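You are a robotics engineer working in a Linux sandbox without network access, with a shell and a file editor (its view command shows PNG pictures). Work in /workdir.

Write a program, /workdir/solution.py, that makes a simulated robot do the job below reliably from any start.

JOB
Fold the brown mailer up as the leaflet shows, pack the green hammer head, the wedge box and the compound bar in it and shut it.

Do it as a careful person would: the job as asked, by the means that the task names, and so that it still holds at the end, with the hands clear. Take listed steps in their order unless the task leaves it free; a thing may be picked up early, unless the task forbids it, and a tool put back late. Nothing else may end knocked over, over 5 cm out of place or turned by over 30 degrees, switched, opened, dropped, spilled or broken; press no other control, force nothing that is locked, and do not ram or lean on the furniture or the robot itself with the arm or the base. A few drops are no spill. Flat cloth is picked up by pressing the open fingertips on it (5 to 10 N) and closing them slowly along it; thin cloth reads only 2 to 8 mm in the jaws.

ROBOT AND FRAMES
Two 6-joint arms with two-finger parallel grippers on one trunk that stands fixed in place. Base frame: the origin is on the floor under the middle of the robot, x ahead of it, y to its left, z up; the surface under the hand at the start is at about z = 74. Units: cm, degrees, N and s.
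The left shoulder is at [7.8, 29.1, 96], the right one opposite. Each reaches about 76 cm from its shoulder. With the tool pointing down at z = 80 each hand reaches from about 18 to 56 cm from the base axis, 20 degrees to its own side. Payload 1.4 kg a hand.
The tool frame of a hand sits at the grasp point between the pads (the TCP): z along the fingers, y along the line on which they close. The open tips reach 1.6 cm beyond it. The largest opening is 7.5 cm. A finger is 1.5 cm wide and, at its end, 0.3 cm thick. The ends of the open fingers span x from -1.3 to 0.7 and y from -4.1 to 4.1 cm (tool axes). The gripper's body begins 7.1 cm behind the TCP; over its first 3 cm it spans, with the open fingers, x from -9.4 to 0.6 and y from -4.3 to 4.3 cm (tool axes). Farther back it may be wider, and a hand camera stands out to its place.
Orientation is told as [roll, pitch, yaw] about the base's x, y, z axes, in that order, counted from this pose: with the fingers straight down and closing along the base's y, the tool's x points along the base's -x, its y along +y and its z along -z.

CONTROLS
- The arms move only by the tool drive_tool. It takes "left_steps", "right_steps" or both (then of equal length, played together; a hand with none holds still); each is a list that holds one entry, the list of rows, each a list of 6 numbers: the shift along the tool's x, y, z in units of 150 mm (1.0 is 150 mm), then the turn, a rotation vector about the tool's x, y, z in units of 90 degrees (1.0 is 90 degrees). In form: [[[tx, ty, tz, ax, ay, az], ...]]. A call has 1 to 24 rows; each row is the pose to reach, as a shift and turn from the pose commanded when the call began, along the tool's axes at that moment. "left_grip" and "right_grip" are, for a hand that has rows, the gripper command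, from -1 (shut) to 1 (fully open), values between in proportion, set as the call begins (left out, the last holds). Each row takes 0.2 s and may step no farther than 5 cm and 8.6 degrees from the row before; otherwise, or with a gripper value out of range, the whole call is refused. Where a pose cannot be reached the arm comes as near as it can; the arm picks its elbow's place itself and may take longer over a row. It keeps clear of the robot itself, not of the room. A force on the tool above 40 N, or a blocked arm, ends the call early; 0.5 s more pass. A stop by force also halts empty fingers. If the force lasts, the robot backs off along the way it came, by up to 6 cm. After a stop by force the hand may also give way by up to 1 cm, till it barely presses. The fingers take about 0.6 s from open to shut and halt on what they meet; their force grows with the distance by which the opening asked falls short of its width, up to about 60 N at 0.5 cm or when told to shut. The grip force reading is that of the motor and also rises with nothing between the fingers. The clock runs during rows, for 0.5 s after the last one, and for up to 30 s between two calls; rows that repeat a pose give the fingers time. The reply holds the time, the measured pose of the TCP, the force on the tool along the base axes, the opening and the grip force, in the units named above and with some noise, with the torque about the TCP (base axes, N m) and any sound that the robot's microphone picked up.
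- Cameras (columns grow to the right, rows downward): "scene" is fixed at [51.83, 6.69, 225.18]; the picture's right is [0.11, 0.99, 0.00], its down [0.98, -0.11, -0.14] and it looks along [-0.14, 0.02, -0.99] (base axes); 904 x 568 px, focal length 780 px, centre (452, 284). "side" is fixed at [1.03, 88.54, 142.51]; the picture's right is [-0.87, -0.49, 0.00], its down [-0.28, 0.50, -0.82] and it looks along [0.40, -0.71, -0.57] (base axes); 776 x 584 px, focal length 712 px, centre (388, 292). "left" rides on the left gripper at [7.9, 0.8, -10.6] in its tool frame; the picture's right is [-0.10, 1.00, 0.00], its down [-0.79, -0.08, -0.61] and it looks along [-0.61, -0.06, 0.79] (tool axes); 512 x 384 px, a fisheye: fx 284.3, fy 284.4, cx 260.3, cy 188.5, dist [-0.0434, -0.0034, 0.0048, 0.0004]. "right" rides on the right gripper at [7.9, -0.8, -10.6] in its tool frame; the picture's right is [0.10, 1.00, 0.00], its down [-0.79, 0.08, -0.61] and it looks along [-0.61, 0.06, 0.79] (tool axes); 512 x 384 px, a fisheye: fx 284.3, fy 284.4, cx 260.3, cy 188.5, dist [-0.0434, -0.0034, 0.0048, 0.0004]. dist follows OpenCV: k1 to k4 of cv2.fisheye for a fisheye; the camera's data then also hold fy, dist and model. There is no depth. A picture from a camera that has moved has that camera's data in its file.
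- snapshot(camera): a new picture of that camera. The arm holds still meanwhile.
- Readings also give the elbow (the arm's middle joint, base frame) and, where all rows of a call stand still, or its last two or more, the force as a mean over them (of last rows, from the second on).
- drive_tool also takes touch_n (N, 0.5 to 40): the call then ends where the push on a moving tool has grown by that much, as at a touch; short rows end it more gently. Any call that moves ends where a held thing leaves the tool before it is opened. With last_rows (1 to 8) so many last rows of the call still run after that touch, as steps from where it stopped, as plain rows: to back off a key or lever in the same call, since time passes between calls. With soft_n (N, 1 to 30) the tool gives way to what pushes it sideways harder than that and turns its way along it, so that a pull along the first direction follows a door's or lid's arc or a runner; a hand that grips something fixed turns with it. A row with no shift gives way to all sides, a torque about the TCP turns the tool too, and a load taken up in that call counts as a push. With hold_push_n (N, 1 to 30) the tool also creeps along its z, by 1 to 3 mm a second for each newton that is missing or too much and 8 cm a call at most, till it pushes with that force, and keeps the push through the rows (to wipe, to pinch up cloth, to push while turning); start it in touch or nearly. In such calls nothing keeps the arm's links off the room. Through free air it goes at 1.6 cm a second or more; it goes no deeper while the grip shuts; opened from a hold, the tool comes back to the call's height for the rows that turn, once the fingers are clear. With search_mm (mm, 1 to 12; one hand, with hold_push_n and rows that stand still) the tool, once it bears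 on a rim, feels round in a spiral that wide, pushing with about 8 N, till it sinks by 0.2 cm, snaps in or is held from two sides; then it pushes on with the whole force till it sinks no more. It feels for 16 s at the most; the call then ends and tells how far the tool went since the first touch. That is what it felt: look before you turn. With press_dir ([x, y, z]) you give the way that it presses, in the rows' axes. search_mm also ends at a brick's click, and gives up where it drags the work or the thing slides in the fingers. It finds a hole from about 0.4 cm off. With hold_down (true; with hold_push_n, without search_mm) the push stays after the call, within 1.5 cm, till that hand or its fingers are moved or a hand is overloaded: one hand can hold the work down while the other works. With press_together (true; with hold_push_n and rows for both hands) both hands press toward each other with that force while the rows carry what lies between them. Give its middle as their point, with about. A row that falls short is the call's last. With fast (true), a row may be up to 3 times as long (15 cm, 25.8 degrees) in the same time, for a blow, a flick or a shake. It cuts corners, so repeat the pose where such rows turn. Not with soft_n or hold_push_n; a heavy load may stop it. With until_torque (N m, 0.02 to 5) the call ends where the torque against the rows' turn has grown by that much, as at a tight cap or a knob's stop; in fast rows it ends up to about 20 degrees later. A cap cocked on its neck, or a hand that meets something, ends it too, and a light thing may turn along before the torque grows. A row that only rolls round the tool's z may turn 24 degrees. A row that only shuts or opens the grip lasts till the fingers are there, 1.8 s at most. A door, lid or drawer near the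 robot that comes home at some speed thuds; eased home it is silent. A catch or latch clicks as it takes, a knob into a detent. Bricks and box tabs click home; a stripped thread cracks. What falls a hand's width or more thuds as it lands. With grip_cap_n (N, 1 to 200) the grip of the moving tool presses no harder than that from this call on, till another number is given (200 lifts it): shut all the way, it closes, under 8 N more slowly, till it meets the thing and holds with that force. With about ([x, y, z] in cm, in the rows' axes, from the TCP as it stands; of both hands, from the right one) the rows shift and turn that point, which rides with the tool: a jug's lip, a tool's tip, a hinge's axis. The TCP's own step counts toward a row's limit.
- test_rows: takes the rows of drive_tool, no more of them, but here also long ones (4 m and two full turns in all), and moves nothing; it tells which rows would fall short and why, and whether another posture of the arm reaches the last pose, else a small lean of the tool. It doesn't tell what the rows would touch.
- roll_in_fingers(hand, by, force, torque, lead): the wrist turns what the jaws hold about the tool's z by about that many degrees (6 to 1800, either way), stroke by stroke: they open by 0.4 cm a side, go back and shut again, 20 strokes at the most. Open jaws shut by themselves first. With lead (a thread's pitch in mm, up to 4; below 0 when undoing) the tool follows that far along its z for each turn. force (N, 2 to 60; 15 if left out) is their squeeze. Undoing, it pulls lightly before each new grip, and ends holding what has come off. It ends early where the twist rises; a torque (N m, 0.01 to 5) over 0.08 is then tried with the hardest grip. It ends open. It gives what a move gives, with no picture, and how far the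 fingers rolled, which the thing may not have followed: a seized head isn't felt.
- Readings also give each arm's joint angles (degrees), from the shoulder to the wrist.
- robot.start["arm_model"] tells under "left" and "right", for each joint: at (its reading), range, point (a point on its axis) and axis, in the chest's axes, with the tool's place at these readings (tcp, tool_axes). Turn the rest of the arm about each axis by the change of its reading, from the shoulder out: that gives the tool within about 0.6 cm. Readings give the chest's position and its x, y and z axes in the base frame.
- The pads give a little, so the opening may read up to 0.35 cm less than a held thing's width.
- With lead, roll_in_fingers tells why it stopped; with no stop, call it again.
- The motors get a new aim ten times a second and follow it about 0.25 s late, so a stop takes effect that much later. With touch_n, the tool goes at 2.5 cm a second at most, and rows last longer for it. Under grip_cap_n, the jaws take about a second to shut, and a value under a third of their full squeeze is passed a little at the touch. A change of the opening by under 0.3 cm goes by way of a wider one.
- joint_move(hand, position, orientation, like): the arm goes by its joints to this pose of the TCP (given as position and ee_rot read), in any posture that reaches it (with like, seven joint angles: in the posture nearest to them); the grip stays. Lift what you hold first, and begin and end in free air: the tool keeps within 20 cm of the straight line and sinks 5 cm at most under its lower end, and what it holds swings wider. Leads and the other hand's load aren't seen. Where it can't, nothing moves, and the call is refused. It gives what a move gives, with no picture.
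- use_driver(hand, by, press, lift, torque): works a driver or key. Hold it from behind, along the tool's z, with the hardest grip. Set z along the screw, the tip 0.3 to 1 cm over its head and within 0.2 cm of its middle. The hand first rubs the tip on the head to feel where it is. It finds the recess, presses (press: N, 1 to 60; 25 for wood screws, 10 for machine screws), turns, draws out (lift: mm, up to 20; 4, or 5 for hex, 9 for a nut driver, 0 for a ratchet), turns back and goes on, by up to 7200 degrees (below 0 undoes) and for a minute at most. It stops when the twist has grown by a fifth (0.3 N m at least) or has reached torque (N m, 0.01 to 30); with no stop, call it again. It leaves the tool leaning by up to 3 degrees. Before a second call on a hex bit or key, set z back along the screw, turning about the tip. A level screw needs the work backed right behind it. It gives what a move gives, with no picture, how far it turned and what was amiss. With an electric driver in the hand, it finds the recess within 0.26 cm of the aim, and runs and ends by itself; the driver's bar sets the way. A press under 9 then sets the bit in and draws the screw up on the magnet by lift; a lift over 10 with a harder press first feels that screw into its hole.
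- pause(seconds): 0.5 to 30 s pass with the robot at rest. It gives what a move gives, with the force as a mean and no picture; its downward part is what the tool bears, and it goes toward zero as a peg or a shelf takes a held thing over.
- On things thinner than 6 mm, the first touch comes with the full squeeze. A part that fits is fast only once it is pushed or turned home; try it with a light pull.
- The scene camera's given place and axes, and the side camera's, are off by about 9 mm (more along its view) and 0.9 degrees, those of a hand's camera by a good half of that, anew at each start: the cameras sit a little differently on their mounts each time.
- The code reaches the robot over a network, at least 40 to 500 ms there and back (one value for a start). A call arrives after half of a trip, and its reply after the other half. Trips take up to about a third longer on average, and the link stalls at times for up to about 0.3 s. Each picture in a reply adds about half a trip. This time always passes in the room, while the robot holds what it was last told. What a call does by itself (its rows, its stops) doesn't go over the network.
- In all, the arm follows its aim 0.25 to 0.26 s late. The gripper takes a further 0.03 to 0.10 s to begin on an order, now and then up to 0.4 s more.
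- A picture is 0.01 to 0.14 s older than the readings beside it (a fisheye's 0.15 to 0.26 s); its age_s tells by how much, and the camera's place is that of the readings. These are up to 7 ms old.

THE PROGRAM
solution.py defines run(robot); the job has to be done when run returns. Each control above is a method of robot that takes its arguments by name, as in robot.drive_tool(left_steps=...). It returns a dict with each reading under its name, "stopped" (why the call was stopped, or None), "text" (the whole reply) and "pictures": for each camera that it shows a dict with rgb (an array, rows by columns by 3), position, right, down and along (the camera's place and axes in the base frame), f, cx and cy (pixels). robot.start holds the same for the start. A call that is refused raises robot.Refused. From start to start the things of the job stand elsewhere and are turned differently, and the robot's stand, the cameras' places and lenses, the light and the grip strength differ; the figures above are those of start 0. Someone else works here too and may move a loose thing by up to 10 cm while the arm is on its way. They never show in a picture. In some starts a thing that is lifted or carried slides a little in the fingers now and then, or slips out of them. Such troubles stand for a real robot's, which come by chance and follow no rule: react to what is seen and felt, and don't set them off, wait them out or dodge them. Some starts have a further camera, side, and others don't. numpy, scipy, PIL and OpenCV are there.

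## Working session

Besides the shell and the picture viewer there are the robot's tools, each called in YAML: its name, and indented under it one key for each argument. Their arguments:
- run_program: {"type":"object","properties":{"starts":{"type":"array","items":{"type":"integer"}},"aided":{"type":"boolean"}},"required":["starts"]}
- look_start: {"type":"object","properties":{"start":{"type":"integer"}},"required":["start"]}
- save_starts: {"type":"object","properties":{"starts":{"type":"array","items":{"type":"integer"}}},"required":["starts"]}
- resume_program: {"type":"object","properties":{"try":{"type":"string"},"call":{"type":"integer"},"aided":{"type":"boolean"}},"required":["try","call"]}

Start 0 reads:
clock: 0.0
left_position: [29.08, 16.05, 99.76]
left_ee_rot: [0.2, 1.0, 0.1]
left_ft_force: [-0.8, 0.1, -0.7]
left_moment: [-0.02, 0.03, 0.01]
left_gripper_width: 7.5
left_grip_force: 0.0
left_joint angles: [26.8, 8.9, 0.0, 91.2, 81.0, 89.7, 26.8]
left_elbow: [11.46, 27.26, 122.1]
right_position: [26.98, -4.63, 95.25]
right_ee_rot: [0.8, -0.3, 0.1]
right_ft_force: [-0.3, -0.3, 0.0]
right_moment: [0.01, 0.02, -0.01]
right_gripper_width: 7.51
right_grip_force: 0.0
right_joint angles: [44.8, 18.6, 0.0, 89.1, 71.5, 89.6, 44.7]
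right_elbow: [13.52, -22.81, 120.91]
chest position: [-0.0, 0.01, 96.01]
chest axes: [[1.0, 0.0, 0.0], [0.0, 1.0, 0.0], [0.0, 0.0, 1.0]]
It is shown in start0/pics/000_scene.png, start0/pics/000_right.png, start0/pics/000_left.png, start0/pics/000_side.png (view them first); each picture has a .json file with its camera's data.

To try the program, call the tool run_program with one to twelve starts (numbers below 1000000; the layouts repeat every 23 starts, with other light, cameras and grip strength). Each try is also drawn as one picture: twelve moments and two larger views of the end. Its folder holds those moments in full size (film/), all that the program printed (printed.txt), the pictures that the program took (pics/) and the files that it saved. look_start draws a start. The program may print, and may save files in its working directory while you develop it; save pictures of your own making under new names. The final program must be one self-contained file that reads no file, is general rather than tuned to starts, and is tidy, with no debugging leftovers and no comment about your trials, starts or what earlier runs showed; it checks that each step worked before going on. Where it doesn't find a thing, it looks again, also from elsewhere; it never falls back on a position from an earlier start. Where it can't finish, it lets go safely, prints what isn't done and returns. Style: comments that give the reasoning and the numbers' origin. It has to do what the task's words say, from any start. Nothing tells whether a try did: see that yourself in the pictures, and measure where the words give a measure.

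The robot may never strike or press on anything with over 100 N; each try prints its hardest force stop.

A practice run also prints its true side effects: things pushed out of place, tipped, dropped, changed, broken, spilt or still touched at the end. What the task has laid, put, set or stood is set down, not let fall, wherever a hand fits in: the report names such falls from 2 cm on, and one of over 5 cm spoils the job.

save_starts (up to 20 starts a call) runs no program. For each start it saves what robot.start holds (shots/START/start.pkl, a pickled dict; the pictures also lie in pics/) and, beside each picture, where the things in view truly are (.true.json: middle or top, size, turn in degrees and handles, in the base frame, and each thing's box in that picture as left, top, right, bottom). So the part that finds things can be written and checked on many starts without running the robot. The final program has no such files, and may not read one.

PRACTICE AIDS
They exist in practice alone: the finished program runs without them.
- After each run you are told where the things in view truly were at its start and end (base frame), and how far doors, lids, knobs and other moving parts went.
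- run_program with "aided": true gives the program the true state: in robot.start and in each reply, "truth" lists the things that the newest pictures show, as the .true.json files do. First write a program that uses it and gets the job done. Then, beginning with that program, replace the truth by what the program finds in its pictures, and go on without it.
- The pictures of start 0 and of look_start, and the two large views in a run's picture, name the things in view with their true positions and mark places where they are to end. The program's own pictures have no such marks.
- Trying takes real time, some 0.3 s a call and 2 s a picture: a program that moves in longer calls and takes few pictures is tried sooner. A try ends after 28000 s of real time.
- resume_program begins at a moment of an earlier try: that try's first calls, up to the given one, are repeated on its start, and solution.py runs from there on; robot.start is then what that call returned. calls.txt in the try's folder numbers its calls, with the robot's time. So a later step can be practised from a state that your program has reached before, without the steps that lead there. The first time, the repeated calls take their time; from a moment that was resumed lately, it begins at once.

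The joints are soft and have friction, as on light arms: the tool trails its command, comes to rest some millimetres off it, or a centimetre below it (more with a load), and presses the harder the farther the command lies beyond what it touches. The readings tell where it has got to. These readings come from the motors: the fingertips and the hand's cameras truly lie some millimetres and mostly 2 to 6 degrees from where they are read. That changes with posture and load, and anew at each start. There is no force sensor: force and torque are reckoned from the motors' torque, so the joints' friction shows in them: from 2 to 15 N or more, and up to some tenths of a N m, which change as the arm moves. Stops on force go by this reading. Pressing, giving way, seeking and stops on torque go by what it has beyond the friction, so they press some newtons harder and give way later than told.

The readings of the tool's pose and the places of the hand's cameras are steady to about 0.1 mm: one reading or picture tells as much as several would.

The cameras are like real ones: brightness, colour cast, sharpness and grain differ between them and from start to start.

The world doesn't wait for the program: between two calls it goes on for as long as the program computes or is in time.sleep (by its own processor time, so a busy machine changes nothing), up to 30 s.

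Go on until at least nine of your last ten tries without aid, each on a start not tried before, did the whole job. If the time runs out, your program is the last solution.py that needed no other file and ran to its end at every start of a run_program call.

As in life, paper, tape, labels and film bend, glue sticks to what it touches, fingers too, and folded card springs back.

```bash
cd /workdir && ls -laR . | head -50 && cat start0/pics/*.json; nproc; free -g; python3 -V
```

```text
.:
total 16
drwxr-xr-x  4 agent agent 4096 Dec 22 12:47 .
drwxr-xr-x 22 root  root  4096 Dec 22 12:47 ..
drwxr-xr-x  2 agent agent 4096 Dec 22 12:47 pics
drwxr-xr-x  3 agent agent 4096 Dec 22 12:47 start0

./pics:
total 8
drwxr-xr-x 2 agent agent 4096 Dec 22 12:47 .
drwxr-xr-x 4 agent agent 4096 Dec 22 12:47 ..

./start0:
total 12
drwxr-xr-x 3 agent agent 4096 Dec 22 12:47 .
drwxr-xr-x 4 agent agent 4096 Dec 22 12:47 ..
drwxr-xr-x 2 agent agent 4096 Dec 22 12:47 pics

./start0/pics:
total 1708
drwxr-xr-x 2 agent agent   4096 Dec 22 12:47 .
drwxr-xr-x 3 agent agent   4096 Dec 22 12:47 ..
-rw-r--r-- 1 agent agent    272 Jan  1  1970 000_left.json
-rw-r--r-- 1 agent agent 257771 Jan  1  1970 000_left.png
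-rw-r--r-- 1 agent agent    272 Jan  1  1970 000_right.json
-rw-r--r-- 1 agent agent 241230 Jan  1  1970 000_right.png
-rw-r--r-- 1 agent agent    194 Jan  1  1970 000_scene.json
-rw-r--r-- 1 agent agent 623679 Jan  1  1970 000_scene.png
-rw-r--r-- 1 agent agent    195 Jan  1  1970 000_side.json
-rw-r--r-- 1 agent agent 595767 Jan  1  1970 000_side.png
{"position": [21.3, 16.72, 110.65], "right": [0.0949, 0.9954, 0.0027], "down": [0.7977, -0.0778, 0.598], "along": [0.5955, -0.0545, -0.8015], "f": 284.3, "cx": 260.3, "cy": 188.5, "fy": 284.4, "dist": [-0.0434, -0.0034, 0.0048, 0.0004], "model": "fisheye", "age_s": 0.201}{"position": [19.01, -5.68, 105.8], "right": [-0.1001, 0.9949, 0.0139], "down": [0.7835, 0.0702, 0.6175], "along": [0.6134, 0.0727, -0.7864], "f": 284.3, "cx": 260.3, "cy": 188.5, "fy": 284.4, "dist": [-0.0434, -0.0034, 0.0048, 0.0004], "model": "fisheye", "age_s": 0.221}{"position": [51.83, 6.69, 225.18], "right": [0.1109, 0.9938, 0.0], "down": [0.9835, -0.1097, -0.1437], "along": [-0.1428, 0.0159, -0.9896], "f": 780.3, "cx": 452.0, "cy": 284.0, "age_s": 0.047}{"position": [1.03, 88.54, 142.51], "right": [-0.8698, -0.4935, 0.0], "down": [-0.282, 0.4971, -0.8206], "along": [0.4049, -0.7137, -0.5715], "f": 711.9, "cx": 388.0, "cy": 292.0, "age_s": 0.037}2
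               total        used        free      shared  buff/cache   available
Mem:               3           0           3           0           0           3
Swap:              0           0           0
Python 3.13.15
```

View /workdir/start0/pics/000_scene.png

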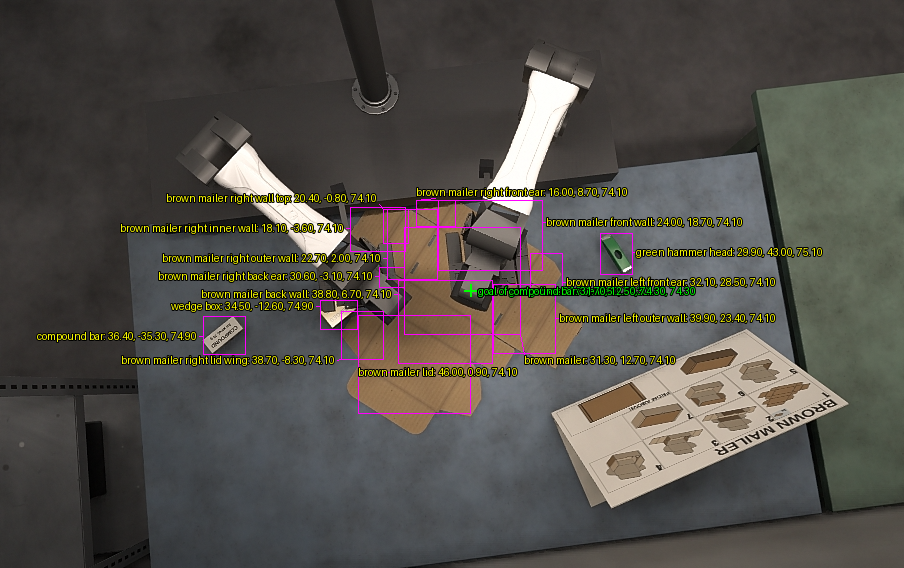

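View /workdir/start0/pics/000_side.png

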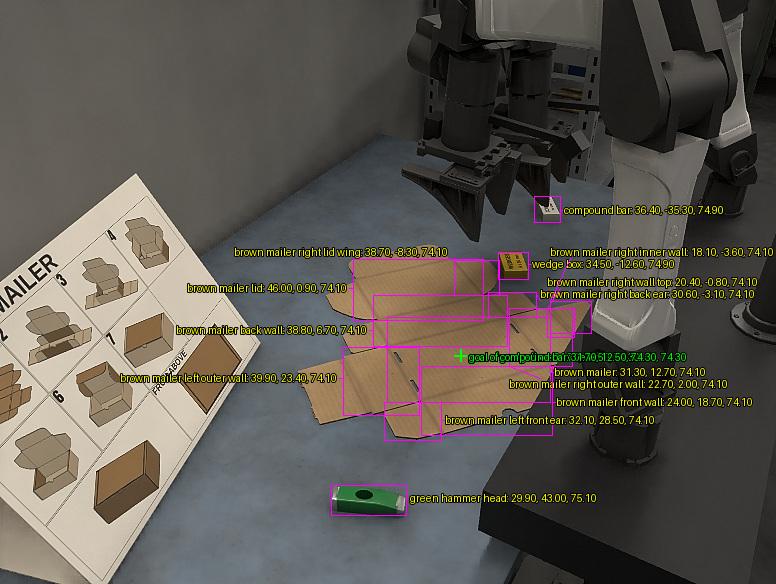

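View /workdir/start0/pics/000_left.png

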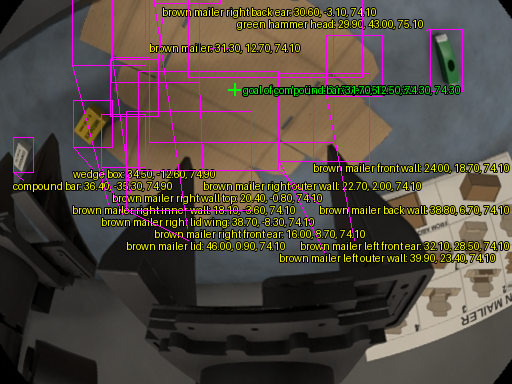

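View /workdir/start0/pics/000_right.png

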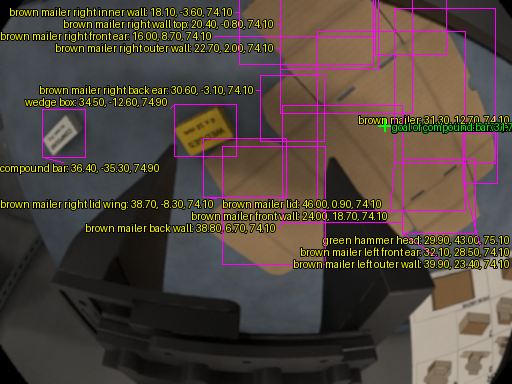

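save_starts:
  starts: [0,1,2,3,4,5,6,7,8,9,10,11,12,13,14,15,16,17,18,19]

```text
shots/0: start.pkl, pics/000_scene.true.json, pics/000_right.true.json, pics/000_left.true.json, pics/000_side.true.json
shots/1: start.pkl, pics/000_scene.true.json, pics/000_right.true.json, pics/000_left.true.json, pics/000_side.true.json
shots/2: start.pkl, pics/000_scene.true.json, pics/000_right.true.json, pics/000_left.true.json, pics/000_side.true.json
shots/3: start.pkl, pics/000_scene.true.json, pics/000_right.true.json, pics/000_left.true.json, pics/000_side.true.json
shots/4: start.pkl, pics/000_scene.true.json, pics/000_right.true.json, pics/000_left.true.json, pics/000_side.true.json
shots/5: start.pkl, pics/000_scene.true.json, pics/000_right.true.json, pics/000_left.true.json, pics/000_side.true.json
shots/6: start.pkl, pics/000_scene.true.json, pics/000_right.true.json, pics/000_left.true.json, pics/000_side.true.json
shots/7: start.pkl, pics/000_scene.true.json, pics/000_right.true.json, pics/000_left.true.json, pics/000_side.true.json
shots/8: start.pkl, pics/000_scene.true.json, pics/000_right.true.json, pics/000_left.true.json, pics/000_side.true.json
shots/9: start.pkl, pics/000_scene.true.json, pics/000_right.true.json, pics/000_left.true.json, pics/000_side.true.json
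shots/10: start.pkl, pics/000_scene.true.json, pics/000_right.true.json, pics/000_left.true.json, pics/000_side.true.json
shots/11: start.pkl, pics/000_scene.true.json, pics/000_right.true.json, pics/000_left.true.json, pics/000_side.true.json
shots/12: start.pkl, pics/000_scene.true.json, pics/000_right.true.json, pics/000_left.true.json, pics/000_side.true.json
shots/13: start.pkl, pics/000_scene.true.json, pics/000_right.true.json, pics/000_left.true.json, pics/000_side.true.json
shots/14: start.pkl, pics/000_scene.true.json, pics/000_right.true.json, pics/000_left.true.json, pics/000_side.true.json
shots/15: start.pkl, pics/000_scene.true.json, pics/000_right.true.json, pics/000_left.true.json, pics/000_side.true.json
shots/16: start.pkl, pics/000_scene.true.json, pics/000_right.true.json, pics/000_left.true.json, pics/000_side.true.json
shots/17: start.pkl, pics/000_scene.true.json, pics/000_right.true.json, pics/000_left.true.json, pics/000_side.true.json
shots/18: start.pkl, pics/000_scene.true.json, pics/000_right.true.json, pics/000_left.true.json, pics/000_side.true.json
shots/19: start.pkl, pics/000_scene.true.json, pics/000_right.true.json, pics/000_left.true.json, pics/000_side.true.json
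```

save_starts:
  starts: [20,21,22,23,24,25]

```text
shots/20: start.pkl, pics/000_scene.true.json, pics/000_right.true.json, pics/000_left.true.json, pics/000_side.true.json
shots/21: start.pkl, pics/000_scene.true.json, pics/000_right.true.json, pics/000_left.true.json, pics/000_side.true.json
shots/22: start.pkl, pics/000_scene.true.json, pics/000_right.true.json, pics/000_left.true.json, pics/000_side.true.json
shots/23: start.pkl, pics/000_scene.true.json, pics/000_right.true.json, pics/000_left.true.json, pics/000_side.true.json
shots/24: start.pkl, pics/000_scene.true.json, pics/000_right.true.json, pics/000_left.true.json, pics/000_side.true.json
shots/25: start.pkl, pics/000_scene.true.json, pics/000_right.true.json, pics/000_left.true.json, pics/000_side.true.json
```

```bash
cd /workdir && ls -R shots/0 && cat shots/0/pics/000_scene.true.json | python3 -c "
import json,sys
d=json.load(sys.stdin)
print(type(d))
for t in (d if isinstance(d,list) else d.items()): print(t)
"; python3 -c "
import pickle
s=pickle.load(open('shots/0/start.pkl','rb'))
for k,v in s.items():
    if k=='pictures':
        for c,p in v.items(): print(c,{a:(b.shape if hasattr(b,'shape') and a=='rgb' else b) for a,b in p.items()})
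    else: print(k,':',v)
"; pip list 2>/dev/null
```

```text
shots/0:
pics
start.pkl

shots/0/pics:
000_left.json
000_left.png
000_left.true.json
000_right.json
000_right.png
000_right.true.json
000_scene.json
000_scene.png
000_scene.true.json
000_side.json
000_side.png
000_side.true.json
<class 'dict'>
('time_s', 0.0)
('things', [{'name': 'brown mailer', 'centre': [31.3, 12.7, 74.1], 'size': [20.6, 12.3, 0.3], 'yaw': -129.0, 'tilt': 0, 'foot_top_z': [74.0, 74.3], 'box': [404, 227, 520, 334]}, {'name': 'green hammer head', 'centre': [29.9, 43.0, 75.1], 'size': [2.2, 8.4, 2.2], 'yaw': 113.0, 'tilt': 0, 'foot_top_z': [74.0, 76.2], 'box': [600, 233, 632, 274]}, {'name': 'brown mailer inside', 'top': [31.7, 12.5, 74.3], 'size': [16.2, 9.6], 'yaw': -129.0}, {'name': 'wedge box', 'centre': [34.5, -12.6, 74.9], 'size': [6.0, 4.0, 1.8], 'yaw': -58.0, 'tilt': 0, 'foot_top_z': [74.0, 75.8], 'box': [320, 300, 357, 329]}, {'name': 'compound bar', 'centre': [36.4, -35.3, 74.9], 'size': [7.5, 3.2, 1.8], 'yaw': -57.0, 'tilt': 0, 'foot_top_z': [74.0, 75.8], 'box': [203, 316, 245, 354]}, {'name': 'brown mailer right back ear', 'centre': [30.6, -3.1, 74.1], 'handles': [[28.9, -4.6, 74.1]], 'moves': 'turns', 'axis': [-0.78, 0.63, 0.0], 'pivot': [32.5, -1.1, 74.1], 'now': 0.0, 'shut_open': [90.0, 0.0], 'box': [379, 267, 404, 287]}, {'name': 'brown mailer right wall top', 'centre': [20.4, -0.8, 74.1], 'moves': 'turns', 'axis': [-0.78, 0.63, 0.0], 'pivot': [20.6, -0.5, 74.1], 'now': 0.0, 'shut_open': [90.0, 0.0], 'box': [383, 209, 408, 243]}, {'name': 'brown mailer right outer wall', 'centre': [22.7, 2.0, 74.1], 'moves': 'turns', 'axis': [-0.78, 0.63, 0.0], 'pivot': [24.9, 4.7, 74.1], 'now': 0.0, 'shut_open': [90.0, 0.0], 'box': [387, 209, 437, 279]}, {'name': 'brown mailer right inner wall',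 'centre': [18.1, -3.6, 74.1], 'handles': [[16.6, -5.6, 74.1]], 'moves': 'turns', 'axis': [-0.78, 0.63, 0.0], 'pivot': [20.2, -1.1, 74.1], 'now': 0.0, 'shut_open': [90.0, 0.0], 'box': [350, 207, 405, 251]}, {'name': 'brown mailer right lid wing', 'centre': [38.7, -8.3, 74.1], 'handles': [[38.1, -11.0, 74.1]], 'moves': 'turns', 'axis': [-0.78, 0.63, 0.0], 'pivot': [40.1, -6.2, 74.1], 'now': 0.0, 'shut_open': [90.0, 0.0], 'box': [341, 311, 383, 359]}, {'name': 'brown mailer front wall', 'centre': [24.0, 18.7, 74.1], 'moves': 'turns', 'axis': [0.63, 0.78, 0.0], 'pivot': [26.6, 16.6, 74.1], 'now': 0.0, 'shut_open': [90.0, 0.0], 'box': [438, 200, 542, 270]}, {'name': 'brown mailer back wall', 'centre': [38.8, 6.7, 74.1], 'moves': 'turns', 'axis': [-0.63, -0.78, 0.0], 'pivot': [36.1, 8.8, 74.1], 'now': -0.0, 'shut_open': [90.0, 0.0], 'box': [398, 280, 492, 363]}, {'name': 'brown mailer right front ear', 'centre': [16.0, 8.7, 74.1], 'handles': [[15.0, 6.7, 74.1]], 'moves': 'turns', 'axis': [-0.78, 0.63, 0.0], 'pivot': [17.6, 10.9, 74.1], 'now': -0.0, 'shut_open': [90.0, 0.0], 'box': [416, 200, 455, 226]}, {'name': 'brown mailer lid', 'centre': [46.0, 0.9, 74.1], 'moves': 'turns', 'axis': [-0.63, -0.78, 0.0], 'pivot': [41.3, 4.6, 74.1], 'now': -0.0, 'shut_open': [90.0, 0.0], 'box': [358, 315, 470, 413]}, {'name': 'brown mailer left front ear', 'centre': [32.1, 28.5, 74.1], 'handles': [[33.7, 30.0, 74.1]], 'moves': 'turns', 'axis': [0.78, -0.63, 0.0], 'pivot': [30.2, 26.5, 74.1], 'now': -0.0, 'shut_open': [90.0, 0.0], 'box': [530, 253, 562, 293]}, {'name': 'brown mailer left outer wall', 'centre': [39.9, 23.4, 74.1], 'moves': 'turns', 'axis': [0.78, -0.63, 0.0], 'pivot': [37.8, 20.7, 74.1], 'now': 0.0, 'shut_open': [90.0, 0.0], 'box': [493, 284, 555, 353]}])
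stopped : None
text : clock: 0.0
left_position: [29.08, 16.05, 99.76]
left_ee_rot: [0.2, 1.0, 0.1]
left_ft_force: [-0.8, 0.1, -0.7]
left_moment: [-0.02, 0.03, 0.01]
left_gripper_width: 7.5
left_grip_force: 0.0
left_joint angles: [26.8, 8.9, 0.0, 91.2, 81.0, 89.7, 26.8]
left_elbow: [11.46, 27.26, 122.1]
right_position: [26.98, -4.63, 95.25]
right_ee_rot: [0.8, -0.3, 0.1]
right_ft_force: [-0.3, -0.3, 0.0]
right_moment: [0.01, 0.02, -0.01]
right_gripper_width: 7.51
right_grip_force: 0.0
right_joint angles: [44.8, 18.6, 0.0, 89.1, 71.5, 89.6, 44.7]
right_elbow: [13.52, -22.81, 120.91]
chest position: [-0.0, 0.01, 96.01]
chest axes: [[1.0, 0.0, 0.0], [0.0, 1.0, 0.0], [0.0, 0.0, 1.0]]
clock : 0.0
left_position : [29.08, 16.05, 99.76]
left_ee_rot : [0.2, 1.0, 0.1]
left_ft_force : [-0.8, 0.1, -0.7]
left_moment : [-0.02, 0.03, 0.01]
left_gripper_width : 7.5
left_grip_force : 0.0
left_joint angles : [26.8, 8.9, 0.0, 91.2, 81.0, 89.7, 26.8]
left_elbow : [11.46, 27.26, 122.1]
right_position : [26.98, -4.63, 95.25]
right_ee_rot : [0.8, -0.3, 0.1]
right_ft_force : [-0.3, -0.3, 0.0]
right_moment : [0.01, 0.02, -0.01]
right_gripper_width : 7.51
right_grip_force : 0.0
right_joint angles : [44.8, 18.6, 0.0, 89.1, 71.5, 89.6, 44.7]
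right_elbow : [13.52, -22.81, 120.91]
chest position : [-0.0, 0.01, 96.01]
chest axes : [[1.0, 0.0, 0.0], [0.0, 1.0, 0.0], [0.0, 0.0, 1.0]]
scene {'position': array([ 51.83,   6.69, 225.18]), 'right': array([0.1109, 0.9938, 0.    ]), 'down': array([ 0.9835, -0.1097, -0.1437]), 'along': array([-0.1428,  0.0159, -0.9896]), 'f': 780.3, 'cx': 452.0, 'cy': 284.0, 'age_s': 0.047, 'rgb': (568, 904, 3)}
right {'position': array([ 19.01,  -5.68, 105.8 ]), 'right': array([-0.1001,  0.9949,  0.0139]), 'down': array([0.7835, 0.0702, 0.6175]), 'along': array([ 0.6134,  0.0727, -0.7864]), 'f': 284.3, 'cx': 260.3, 'cy': 188.5, 'fy': 284.4, 'dist': array([-0.0434, -0.0034,  0.0048,  0.0004]), 'model': 'fisheye', 'age_s': 0.221, 'rgb': (384, 512, 3)}
left {'position': array([ 21.3 ,  16.72, 110.65]), 'right': array([0.0949, 0.9954, 0.0027]), 'down': array([ 0.7977, -0.0778,  0.598 ]), 'along': array([ 0.5955, -0.0545, -0.8015]), 'f': 284.3, 'cx': 260.3, 'cy': 188.5, 'fy': 284.4, 'dist': array([-0.0434, -0.0034,  0.0048,  0.0004]), 'model': 'fisheye', 'age_s': 0.201, 'rgb': (384, 512, 3)}
side {'position': array([  1.03,  88.54, 142.51]), 'right': array([-0.8698, -0.4935,  0.    ]), 'down': array([-0.282 ,  0.4971, -0.8206]), 'along': array([ 0.4049, -0.7137, -0.5715]), 'f': 711.9, 'cx': 388.0, 'cy': 292.0, 'age_s': 0.037, 'rgb': (584, 776, 3)}
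arm_model : {'left': {'at': [26.79, 8.86, 0.0, 91.19, 80.97, 89.74, 26.85], 'range': [[-148.0, 173.0], [-88.0, 118.0], [0.0, 0.0], [2.0, 175.0], [-88.0, 88.0], [2.0, 178.0], [-118.0, 118.0]], 'point': [[6.0, 30.0, -4.09], [7.78, 29.1, 0.0], [7.78, 29.1, 0.0], [11.42, 27.26, 26.08], [33.89, 15.92, 27.72], [37.29, 14.2, 20.25], [33.7, 16.0, 16.79]], 'axis': [[0.0, 0.0, -1.0], [0.4507, 0.8927, 0.0], [0.0, 0.0, 0.0], [0.4507, 0.8927, 0.0], [0.4507, 0.8927, 0.0], [0.8926, -0.4506, -0.0179], [0.018, -0.0041, 0.9998]], 'slides': [False, False, False, False, False, False, False], 'tcp': [29.07, 16.04, 3.77], 'tool_axes': [[-0.9998, -0.0012, 0.018], [-0.0011, 1.0, 0.0041], [-0.018, 0.0041, -0.9998]]}, 'right': {'at': [44.8, 18.57, 0.0, 89.14, 71.53, 89.62, 44.74], 'range': [[-148.0, 173.0], [-88.0, 118.0], [0.0, 0.0], [2.0, 175.0], [-88.0, 88.0], [2.0, 178.0], [-118.0, 118.0]], 'point': [[6.0, -30.0, -4.09], [7.42, -28.59, 0.0], [7.42, -28.59, 0.0], [13.38, -22.66, 25.03], [31.24, -4.93, 23.29], [34.11, -2.08, 15.94], [31.33, -4.81, 12.36]], 'axis': [[0.0, 0.0, 1.0], [-0.7047, 0.7095, 0.0], [0.0, 0.0, 0.0], [-0.7047, 0.7095, 0.0], [-0.7047, 0.7095, 0.0], [-0.7095, -0.7046, -0.0133], [0.0047, 0.014, -0.9999]], 'slides': [False, False, False, False, False, False, False], 'tcp': [26.99, -4.64, -0.76], 'tool_axes': [[-1.0, -0.0012, -0.0048], [-0.0013, 0.9999, 0.014], [0.0047, 0.014, -0.9999]]}}
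```

```bash
cd /workdir && python3 -c "
import numpy, scipy, cv2, PIL; print(numpy.__version__, scipy.__version__, cv2.__version__, PIL.__version__)
for m in ['matplotlib','mujoco','torch','sklearn','skimage','numba']:
    try: __import__(m); print(m,'ok')
    except Exception as e: print(m,'no')
"; which gcc g++; mkdir -p v; python3 -c "
import json,pickle,glob,numpy as np
for s in range(26):
    T={}
    for f in glob.glob(f'shots/{s}/pics/*.true.json'):
        for t in json.load(open(f))['things']: T[t['name']]=t
    st=pickle.load(open(f'shots/{s}/start.pkl','rb'))
    print('---',s, list(st['pictures']), st['left_position'], st['right_position'], st['chest position'])
    for n,t in T.items():
        if 'moves' in t: continue
        print('   ',n,t.get('centre',t.get('top')),t.get('size'),t.get('yaw'),t.get('tilt'))
"
```

```text
2.3.5 1.16.1 4.12.0 12.3.0
matplotlib no
mujoco ok
torch no
sklearn no
skimage no
numba no
--- 0 ['scene', 'right', 'left', 'side'] [29.08, 16.05, 99.76] [26.98, -4.63, 95.25] [-0.0, 0.01, 96.01]
    brown mailer [31.3, 12.7, 74.1] [20.6, 12.3, 0.3] -129.0 0
    green hammer head [29.9, 43.0, 75.1] [2.2, 8.4, 2.2] 113.0 0
    brown mailer inside [31.7, 12.5, 74.3] [16.2, 9.6] -129.0 None
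    wedge box [34.5, -12.6, 74.9] [6.0, 4.0, 1.8] -58.0 0
    compound bar [36.4, -35.3, 74.9] [7.5, 3.2, 1.8] -57.0 0
--- 1 ['scene', 'right', 'left', 'side'] [27.41, -0.29, 98.06] [26.2, -37.1, 102.54] [-0.01, 0.01, 96.0]
    brown mailer [46.7, -17.4, 74.1] [20.6, 12.3, 0.3] -21.0 0
    green hammer head [33.3, 12.6, 75.1] [2.2, 8.4, 2.2] -33.0 0
    brown mailer inside [46.9, -17.0, 74.3] [16.2, 9.6] -21.0 None
    wedge box [31.7, -34.7, 74.9] [6.0, 4.0, 1.8] 81.0 0
    compound bar [39.8, -48.7, 74.9] [7.5, 3.2, 1.8] -13.0 0
--- 2 ['scene', 'right', 'left', 'side'] [25.78, 29.64, 95.16] [27.38, 0.27, 95.07] [0.0, -0.0, 95.99]
    brown mailer [44.7, 27.4, 74.1] [20.6, 12.3, 0.3] 124.0 0
    green hammer head [39.2, 56.4, 75.1] [2.2, 8.4, 2.2] 12.0 0
    brown mailer inside [44.3, 27.2, 74.3] [16.2, 9.6] 124.0 None
    wedge box [36.9, -20.6, 74.9] [6.0, 4.0, 1.8] -179.0 0
    compound bar [56.5, -10.0, 74.9] [7.5, 3.2, 1.8] 89.0 0
--- 3 ['scene', 'right', 'left', 'side'] [30.09, 14.33, 97.59] [26.2, -7.29, 99.41] [-0.0, 0.01, 95.99]
    brown mailer [33.0, 6.6, 74.1] [20.6, 12.3, 0.3] -100.0 0
    green hammer head [24.3, 43.4, 75.1] [2.2, 8.4, 2.2] -19.0 0
    brown mailer inside [33.4, 6.5, 74.3] [16.2, 9.6] -100.0 None
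    wedge box [27.6, -23.9, 74.9] [6.0, 4.0, 1.8] 25.0 0
    compound bar [45.8, -16.4, 74.9] [7.5, 3.2, 1.8] 21.0 0
--- 4 ['scene', 'right', 'left', 'side'] [27.34, 1.04, 95.23] [34.84, -41.36, 95.05] [-0.0, -0.01, 95.98]
    brown mailer [25.6, -7.2, 74.1] [20.6, 12.3, 0.3] -104.0 0
    green hammer head [42.4, 20.8, 75.1] [2.2, 8.4, 2.2] -36.0 0
    brown mailer inside [26.0, -7.3, 74.3] [16.2, 9.6] -104.0 None
    wedge box [30.0, -42.2, 74.9] [6.0, 4.0, 1.8] 130.0 0
    compound bar [48.1, -35.9, 74.9] [7.5, 3.2, 1.8] -30.0 0
--- 5 ['scene', 'right', 'left', 'side'] [34.84, 18.44, 95.07] [31.44, -10.09, 95.07] [-0.01, -0.0, 95.99]
    brown mailer [45.3, 14.6, 74.1] [20.6, 12.3, 0.3] -117.0 0
    green hammer head [33.3, 42.4, 75.1] [2.2, 8.4, 2.2] 31.0 0
    brown mailer inside [45.7, 14.4, 74.3] [16.2, 9.6] -117.0 None
    wedge box [43.5, -29.6, 74.9] [6.0, 4.0, 1.8] 119.0 0
    compound bar [45.0, -20.7, 74.9] [7.5, 3.2, 1.8] -12.0 0
--- 6 ['scene', 'right', 'left', 'side'] [32.34, 8.86, 95.08] [27.81, -18.41, 101.31] [0.02, -0.01, 96.0]
    brown mailer [41.8, -0.3, 74.1] [20.6, 12.3, 0.3] -93.0 0
    green hammer head [30.8, 34.7, 75.1] [2.2, 8.4, 2.2] -45.0 0
    brown mailer inside [42.2, -0.3, 74.3] [16.2, 9.6] -93.0 None
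    wedge box [40.8, -37.6, 74.9] [6.0, 4.0, 1.8] 99.0 0
    compound bar [51.2, -18.5, 74.9] [7.5, 3.2, 1.8] -165.0 0
--- 7 ['scene', 'right', 'left', 'side'] [30.84, 12.46, 95.22] [36.14, -15.91, 95.13] [-0.01, -0.0, 96.01]
    brown mailer [34.9, 0.9, 74.1] [20.6, 12.3, 0.3] -90.0 0
    green hammer head [40.5, 47.3, 75.1] [2.2, 8.4, 2.2] -118.0 0
    brown mailer inside [35.3, 0.9, 74.3] [16.2, 9.6] -90.0 None
    wedge box [23.8, -25.0, 74.9] [6.0, 4.0, 1.8] 45.0 0
    compound bar [46.6, -31.4, 74.9] [7.5, 3.2, 1.8] 21.0 0
--- 8 ['scene', 'right', 'left', 'side'] [31.12, 12.02, 95.21] [34.25, -20.06, 95.12] [0.02, 0.0, 96.01]
    brown mailer [42.8, 3.6, 74.1] [20.6, 12.3, 0.3] -136.0 0
    green hammer head [56.0, 27.2, 75.1] [2.2, 8.4, 2.2] 154.0 0
    brown mailer inside [43.1, 3.3, 74.3] [16.2, 9.6] -136.0 None
    wedge box [30.7, -32.1, 74.9] [6.0, 4.0, 1.8] 45.0 0
    compound bar [49.9, -27.4, 74.9] [7.5, 3.2, 1.8] 1.0 0
--- 9 ['scene', 'right', 'left', 'side'] [31.18, 12.24, 95.19] [29.73, -15.24, 100.34] [0.0, 0.0, 96.01]
    brown mailer [47.6, 5.2, 74.1] [20.6, 12.3, 0.3] 4.0 0
    green hammer head [49.3, 45.9, 75.1] [2.2, 8.4, 2.2] -5.0 0
    brown mailer inside [47.6, 5.6, 74.3] [16.2, 9.6] 4.0 None
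    wedge box [44.2, -36.3, 74.9] [6.0, 4.0, 1.8] 147.0 0
    compound bar [34.7, -33.2, 74.9] [7.5, 3.2, 1.8] 22.0 0
--- 10 ['scene', 'right', 'left', 'side'] [36.1, 47.35, 95.4] [36.39, -26.07, 95.15] [0.0, 0.0, 96.01]
    brown mailer [45.4, -4.0, 74.1] [20.6, 12.3, 0.3] -86.0 0
    green hammer head [52.4, 30.5, 75.1] [2.2, 8.4, 2.2] -176.0 0
    brown mailer inside [45.8, -4.0, 74.3] [16.2, 9.6] -86.0 None
    wedge box [43.5, -36.4, 74.9] [6.0, 4.0, 1.8] -125.0 0
    compound bar [70.1, -34.7, 74.9] [7.5, 3.2, 1.8] -15.0 0
--- 11 ['scene', 'right', 'left', 'side'] [32.1, 9.79, 95.11] [34.77, -18.63, 95.05] [0.01, -0.0, 96.0]
    brown mailer [40.1, -2.9, 74.1] [20.6, 12.3, 0.3] -60.0 0
    green hammer head [54.1, 44.7, 75.1] [2.2, 8.4, 2.2] -176.0 0
    brown mailer inside [40.4, -2.7, 74.3] [16.2, 9.6] -60.0 None
    wedge box [33.2, -22.1, 74.9] [6.0, 4.0, 1.8] -35.0 0
    compound bar [62.1, -19.1, 74.9] [7.5, 3.2, 1.8] 109.0 0
--- 12 ['scene', 'right', 'left', 'side'] [32.74, 21.85, 97.24] [31.4, -11.34, 95.2] [-0.01, 0.01, 96.0]
    brown mailer [36.8, 13.2, 74.1] [20.6, 12.3, 0.3] 79.0 0
    green hammer head [41.1, 40.8, 75.1] [2.2, 8.4, 2.2] -73.0 0
    brown mailer inside [36.4, 13.3, 74.3] [16.2, 9.6] 79.0 None
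    wedge box [52.0, -25.3, 74.9] [6.0, 4.0, 1.8] 179.0 0
    compound bar [39.1, -31.3, 74.9] [7.5, 3.2, 1.8] 20.0 0
--- 13 ['scene', 'right', 'left', 'side'] [26.85, 4.2, 95.11] [29.58, -25.76, 95.13] [-0.01, -0.01, 95.97]
    brown mailer [38.8, -6.9, 74.1] [20.6, 12.3, 0.3] -86.0 0
    green hammer head [44.2, 27.2, 75.1] [2.2, 8.4, 2.2] -168.0 0
    brown mailer inside [39.2, -6.9, 74.3] [16.2, 9.6] -86.0 None
    wedge box [50.4, -40.8, 74.9] [6.0, 4.0, 1.8] 160.0 0
    compound bar [60.4, -31.4, 74.9] [7.5, 3.2, 1.8] -178.0 0
--- 14 ['scene', 'right', 'left', 'side'] [36.15, 16.24, 95.27] [30.45, -13.5, 98.98] [0.01, 0.01, 95.99]
    brown mailer [32.9, 4.4, 74.1] [20.6, 12.3, 0.3] -115.0 0
    green hammer head [46.6, 39.5, 75.1] [2.2, 8.4, 2.2] 157.0 0
    brown mailer inside [33.2, 4.2, 74.3] [16.2, 9.6] -115.0 None
    wedge box [31.4, -31.2, 74.9] [6.0, 4.0, 1.8] -168.0 0
    compound bar [42.0, -30.1, 74.9] [7.5, 3.2, 1.8] 36.0 0
--- 15 ['scene', 'right', 'left', 'side'] [36.1, 16.86, 95.4] [25.81, -8.73, 99.96] [-0.01, -0.0, 96.0]
    brown mailer [30.0, 9.9, 74.1] [20.6, 12.3, 0.3] -63.0 0
    green hammer head [22.6, 37.2, 75.1] [2.2, 8.4, 2.2] 107.0 0
    brown mailer inside [30.4, 10.1, 74.3] [16.2, 9.6] -63.0 None
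    wedge box [47.5, -20.8, 74.9] [6.0, 4.0, 1.8] 154.0 0
    compound bar [34.4, -19.1, 74.9] [7.5, 3.2, 1.8] -40.0 0
--- 16 ['scene', 'right', 'left', 'side'] [26.91, 4.5, 95.24] [31.07, -29.29, 95.15] [-0.01, -0.02, 95.99]
    brown mailer [36.6, -7.8, 74.1] [20.6, 12.3, 0.3] -101.0 0
    green hammer head [31.5, 29.5, 75.1] [2.2, 8.4, 2.2] 26.0 0
    brown mailer inside [37.0, -7.9, 74.3] [16.2, 9.6] -101.0 None
    wedge box [47.1, -33.7, 74.9] [6.0, 4.0, 1.8] 126.0 0
    compound bar [34.7, -41.2, 74.9] [7.5, 3.2, 1.8] -51.0 0
--- 17 ['scene', 'right', 'left', 'side'] [32.05, 9.11, 95.28] [30.57, -13.49, 97.93] [0.03, -0.01, 96.01]
    brown mailer [34.5, -1.3, 74.1] [20.6, 12.3, 0.3] -21.0 0
    green hammer head [47.1, 42.5, 75.1] [2.2, 8.4, 2.2] 180.0 0
    brown mailer inside [34.7, -0.9, 74.3] [16.2, 9.6] -21.0 None
    wedge box [35.2, -25.3, 74.9] [6.0, 4.0, 1.8] 129.0 0
    compound bar [26.0, -23.5, 74.9] [7.5, 3.2, 1.8] 5.0 0
--- 18 ['scene', 'right', 'left', 'side'] [32.69, 7.45, 95.03] [23.21, -49.57, 100.17] [0.01, -0.0, 96.01]
    brown mailer [37.3, -3.6, 74.1] [20.6, 12.3, 0.3] -98.0 0
    green hammer head [37.7, 41.1, 75.1] [2.2, 8.4, 2.2] 177.0 0
    brown mailer inside [37.7, -3.7, 74.3] [16.2, 9.6] -98.0 None
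    wedge box [49.4, -35.2, 74.9] [6.0, 4.0, 1.8] -61.0 0
    compound bar [31.2, -35.1, 74.9] [7.5, 3.2, 1.8] -4.0 0
--- 19 ['scene', 'right', 'left', 'side'] [33.61, 20.66, 95.12] [27.11, -3.49, 95.05] [0.02, 0.01, 95.99]
    brown mailer [42.3, 14.7, 74.1] [20.6, 12.3, 0.3] -99.0 0
    green hammer head [51.3, 56.0, 75.1] [2.2, 8.4, 2.2] -101.0 0
    brown mailer inside [42.6, 14.6, 74.3] [16.2, 9.6] -99.0 None
    wedge box [46.0, -28.4, 74.9] [6.0, 4.0, 1.8] -73.0 0
    compound bar [35.8, -15.5, 74.9] [7.5, 3.2, 1.8] -172.0 0
--- 20 ['scene', 'right', 'left', 'side'] [35.19, 17.85, 95.18] [31.81, -10.08, 95.16] [-0.01, -0.0, 96.01]
    brown mailer [45.3, 4.7, 74.1] [20.6, 12.3, 0.3] -4.0 0
    green hammer head [29.6, 45.5, 75.1] [2.2, 8.4, 2.2] -117.0 0
    brown mailer inside [45.4, 5.1, 74.3] [16.2, 9.6] -4.0 None
    wedge box [39.9, -21.1, 74.9] [6.0, 4.0, 1.8] 35.0 0
    compound bar [45.9, -30.2, 74.9] [7.5, 3.2, 1.8] 70.0 0
--- 21 ['scene', 'right', 'left', 'side'] [27.2, 2.81, 95.28] [33.03, -21.59, 98.63] [-0.0, 0.02, 96.01]
    brown mailer [47.2, -12.1, 74.1] [20.6, 12.3, 0.3] 21.0 0
    green hammer head [53.4, 37.0, 75.1] [2.2, 8.4, 2.2] -87.0 0
    brown mailer inside [47.0, -11.7, 74.3] [16.2, 9.6] 21.0 None
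    wedge box [38.0, -47.9, 74.9] [6.0, 4.0, 1.8] 176.0 0
    compound bar [46.5, -30.5, 74.9] [7.5, 3.2, 1.8] 64.0 0
--- 22 ['scene', 'right', 'left', 'side'] [34.75, 35.73, 94.91] [27.04, -4.27, 95.03] [0.01, -0.01, 95.99]
    brown mailer [32.6, 18.2, 74.1] [20.6, 12.3, 0.3] -125.0 0
    green hammer head [46.8, 49.6, 75.1] [2.2, 8.4, 2.2] -29.0 0
    brown mailer inside [32.9, 18.0, 74.3] [16.2, 9.6] -125.0 None
    wedge box [27.3, -20.2, 74.9] [6.0, 4.0, 1.8] -135.0 0
    compound bar [56.7, -9.2, 74.9] [7.5, 3.2, 1.8] -151.0 0
--- 23 ['scene', 'right', 'left', 'side'] [34.16, 19.54, 95.14] [28.39, -42.57, 97.34] [-0.01, -0.01, 96.0]
    brown mailer [31.3, 12.7, 74.1] [20.6, 12.3, 0.3] -129.0 0
    green hammer head [29.9, 43.0, 75.1] [2.2, 8.4, 2.2] 113.0 0
    brown mailer inside [31.7, 12.5, 74.3] [16.2, 9.6] -129.0 None
    wedge box [34.5, -12.6, 74.9] [6.0, 4.0, 1.8] -58.0 0
    compound bar [36.4, -35.3, 74.9] [7.5, 3.2, 1.8] -57.0 0
--- 24 ['scene', 'right', 'left', 'side'] [27.22, -1.64, 95.37] [31.77, -39.82, 100.82] [0.01, 0.02, 96.0]
    brown mailer [46.7, -17.4, 74.1] [20.6, 12.3, 0.3] -21.0 0
    green hammer head [33.3, 12.6, 75.1] [2.2, 8.4, 2.2] -33.0 0
    brown mailer inside [46.9, -17.0, 74.3] [16.2, 9.6] -21.0 None
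    wedge box [31.7, -34.7, 74.9] [6.0, 4.0, 1.8] 81.0 0
    compound bar [39.8, -48.7, 74.9] [7.5, 3.2, 1.8] -13.0 0
--- 25 ['scene', 'right', 'left', 'side'] [35.89, 29.59, 95.19] [27.25, -1.68, 95.13] [0.0, -0.01, 96.0]
    brown mailer [44.7, 27.4, 74.1] [20.6, 12.3, 0.3] 124.0 0
    green hammer head [39.2, 56.4, 75.1] [2.2, 8.4, 2.2] 12.0 0
    brown mailer inside [44.3, 27.2, 74.3] [16.2, 9.6] 124.0 None
    wedge box [36.9, -20.6, 74.9] [6.0, 4.0, 1.8] -179.0 0
    compound bar [56.5, -10.0, 74.9] [7.5, 3.2, 1.8] 89.0 0which: no gcc in (/usr/local/sbin:/usr/local/bin:/usr/sbin:/usr/bin:/sbin:/bin)
which: no g++ in (/usr/local/sbin:/usr/local/bin:/usr/sbin:/usr/bin:/sbin:/bin)
```

```bash
cd /workdir && python3 -c "
import cv2,numpy as np
a=cv2.imread('shots/0/pics/000_scene.png')
src=np.float32([[848,404],[612,508],[552,411],[774,330]])
dst=np.float32([[0,0],[1600,0],[1600,900],[0,900]])
cv2.imwrite('v/leaf.png',cv2.warpPerspective(a,cv2.getPerspectiveTransform(src,dst),(1600,900),flags=cv2.INTER_CUBIC))
ims=[cv2.resize(cv2.imread(f'shots/{s}/pics/000_scene.png'),(600,377)) for s in range(12)]
cv2.imwrite('v/sc.png',np.vstack([np.hstack(ims[i*3:i*3+3]) for i in range(4)]))
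ims=[cv2.resize(cv2.imread(f'shots/{s}/pics/000_side.png'),(388,292)) for s in range(20)]
cv2.imwrite('v/sd.png',np.vstack([np.hstack(ims[i*5:i*5+5]) for i in range(4)]))
"
```

```text
(no output)
```

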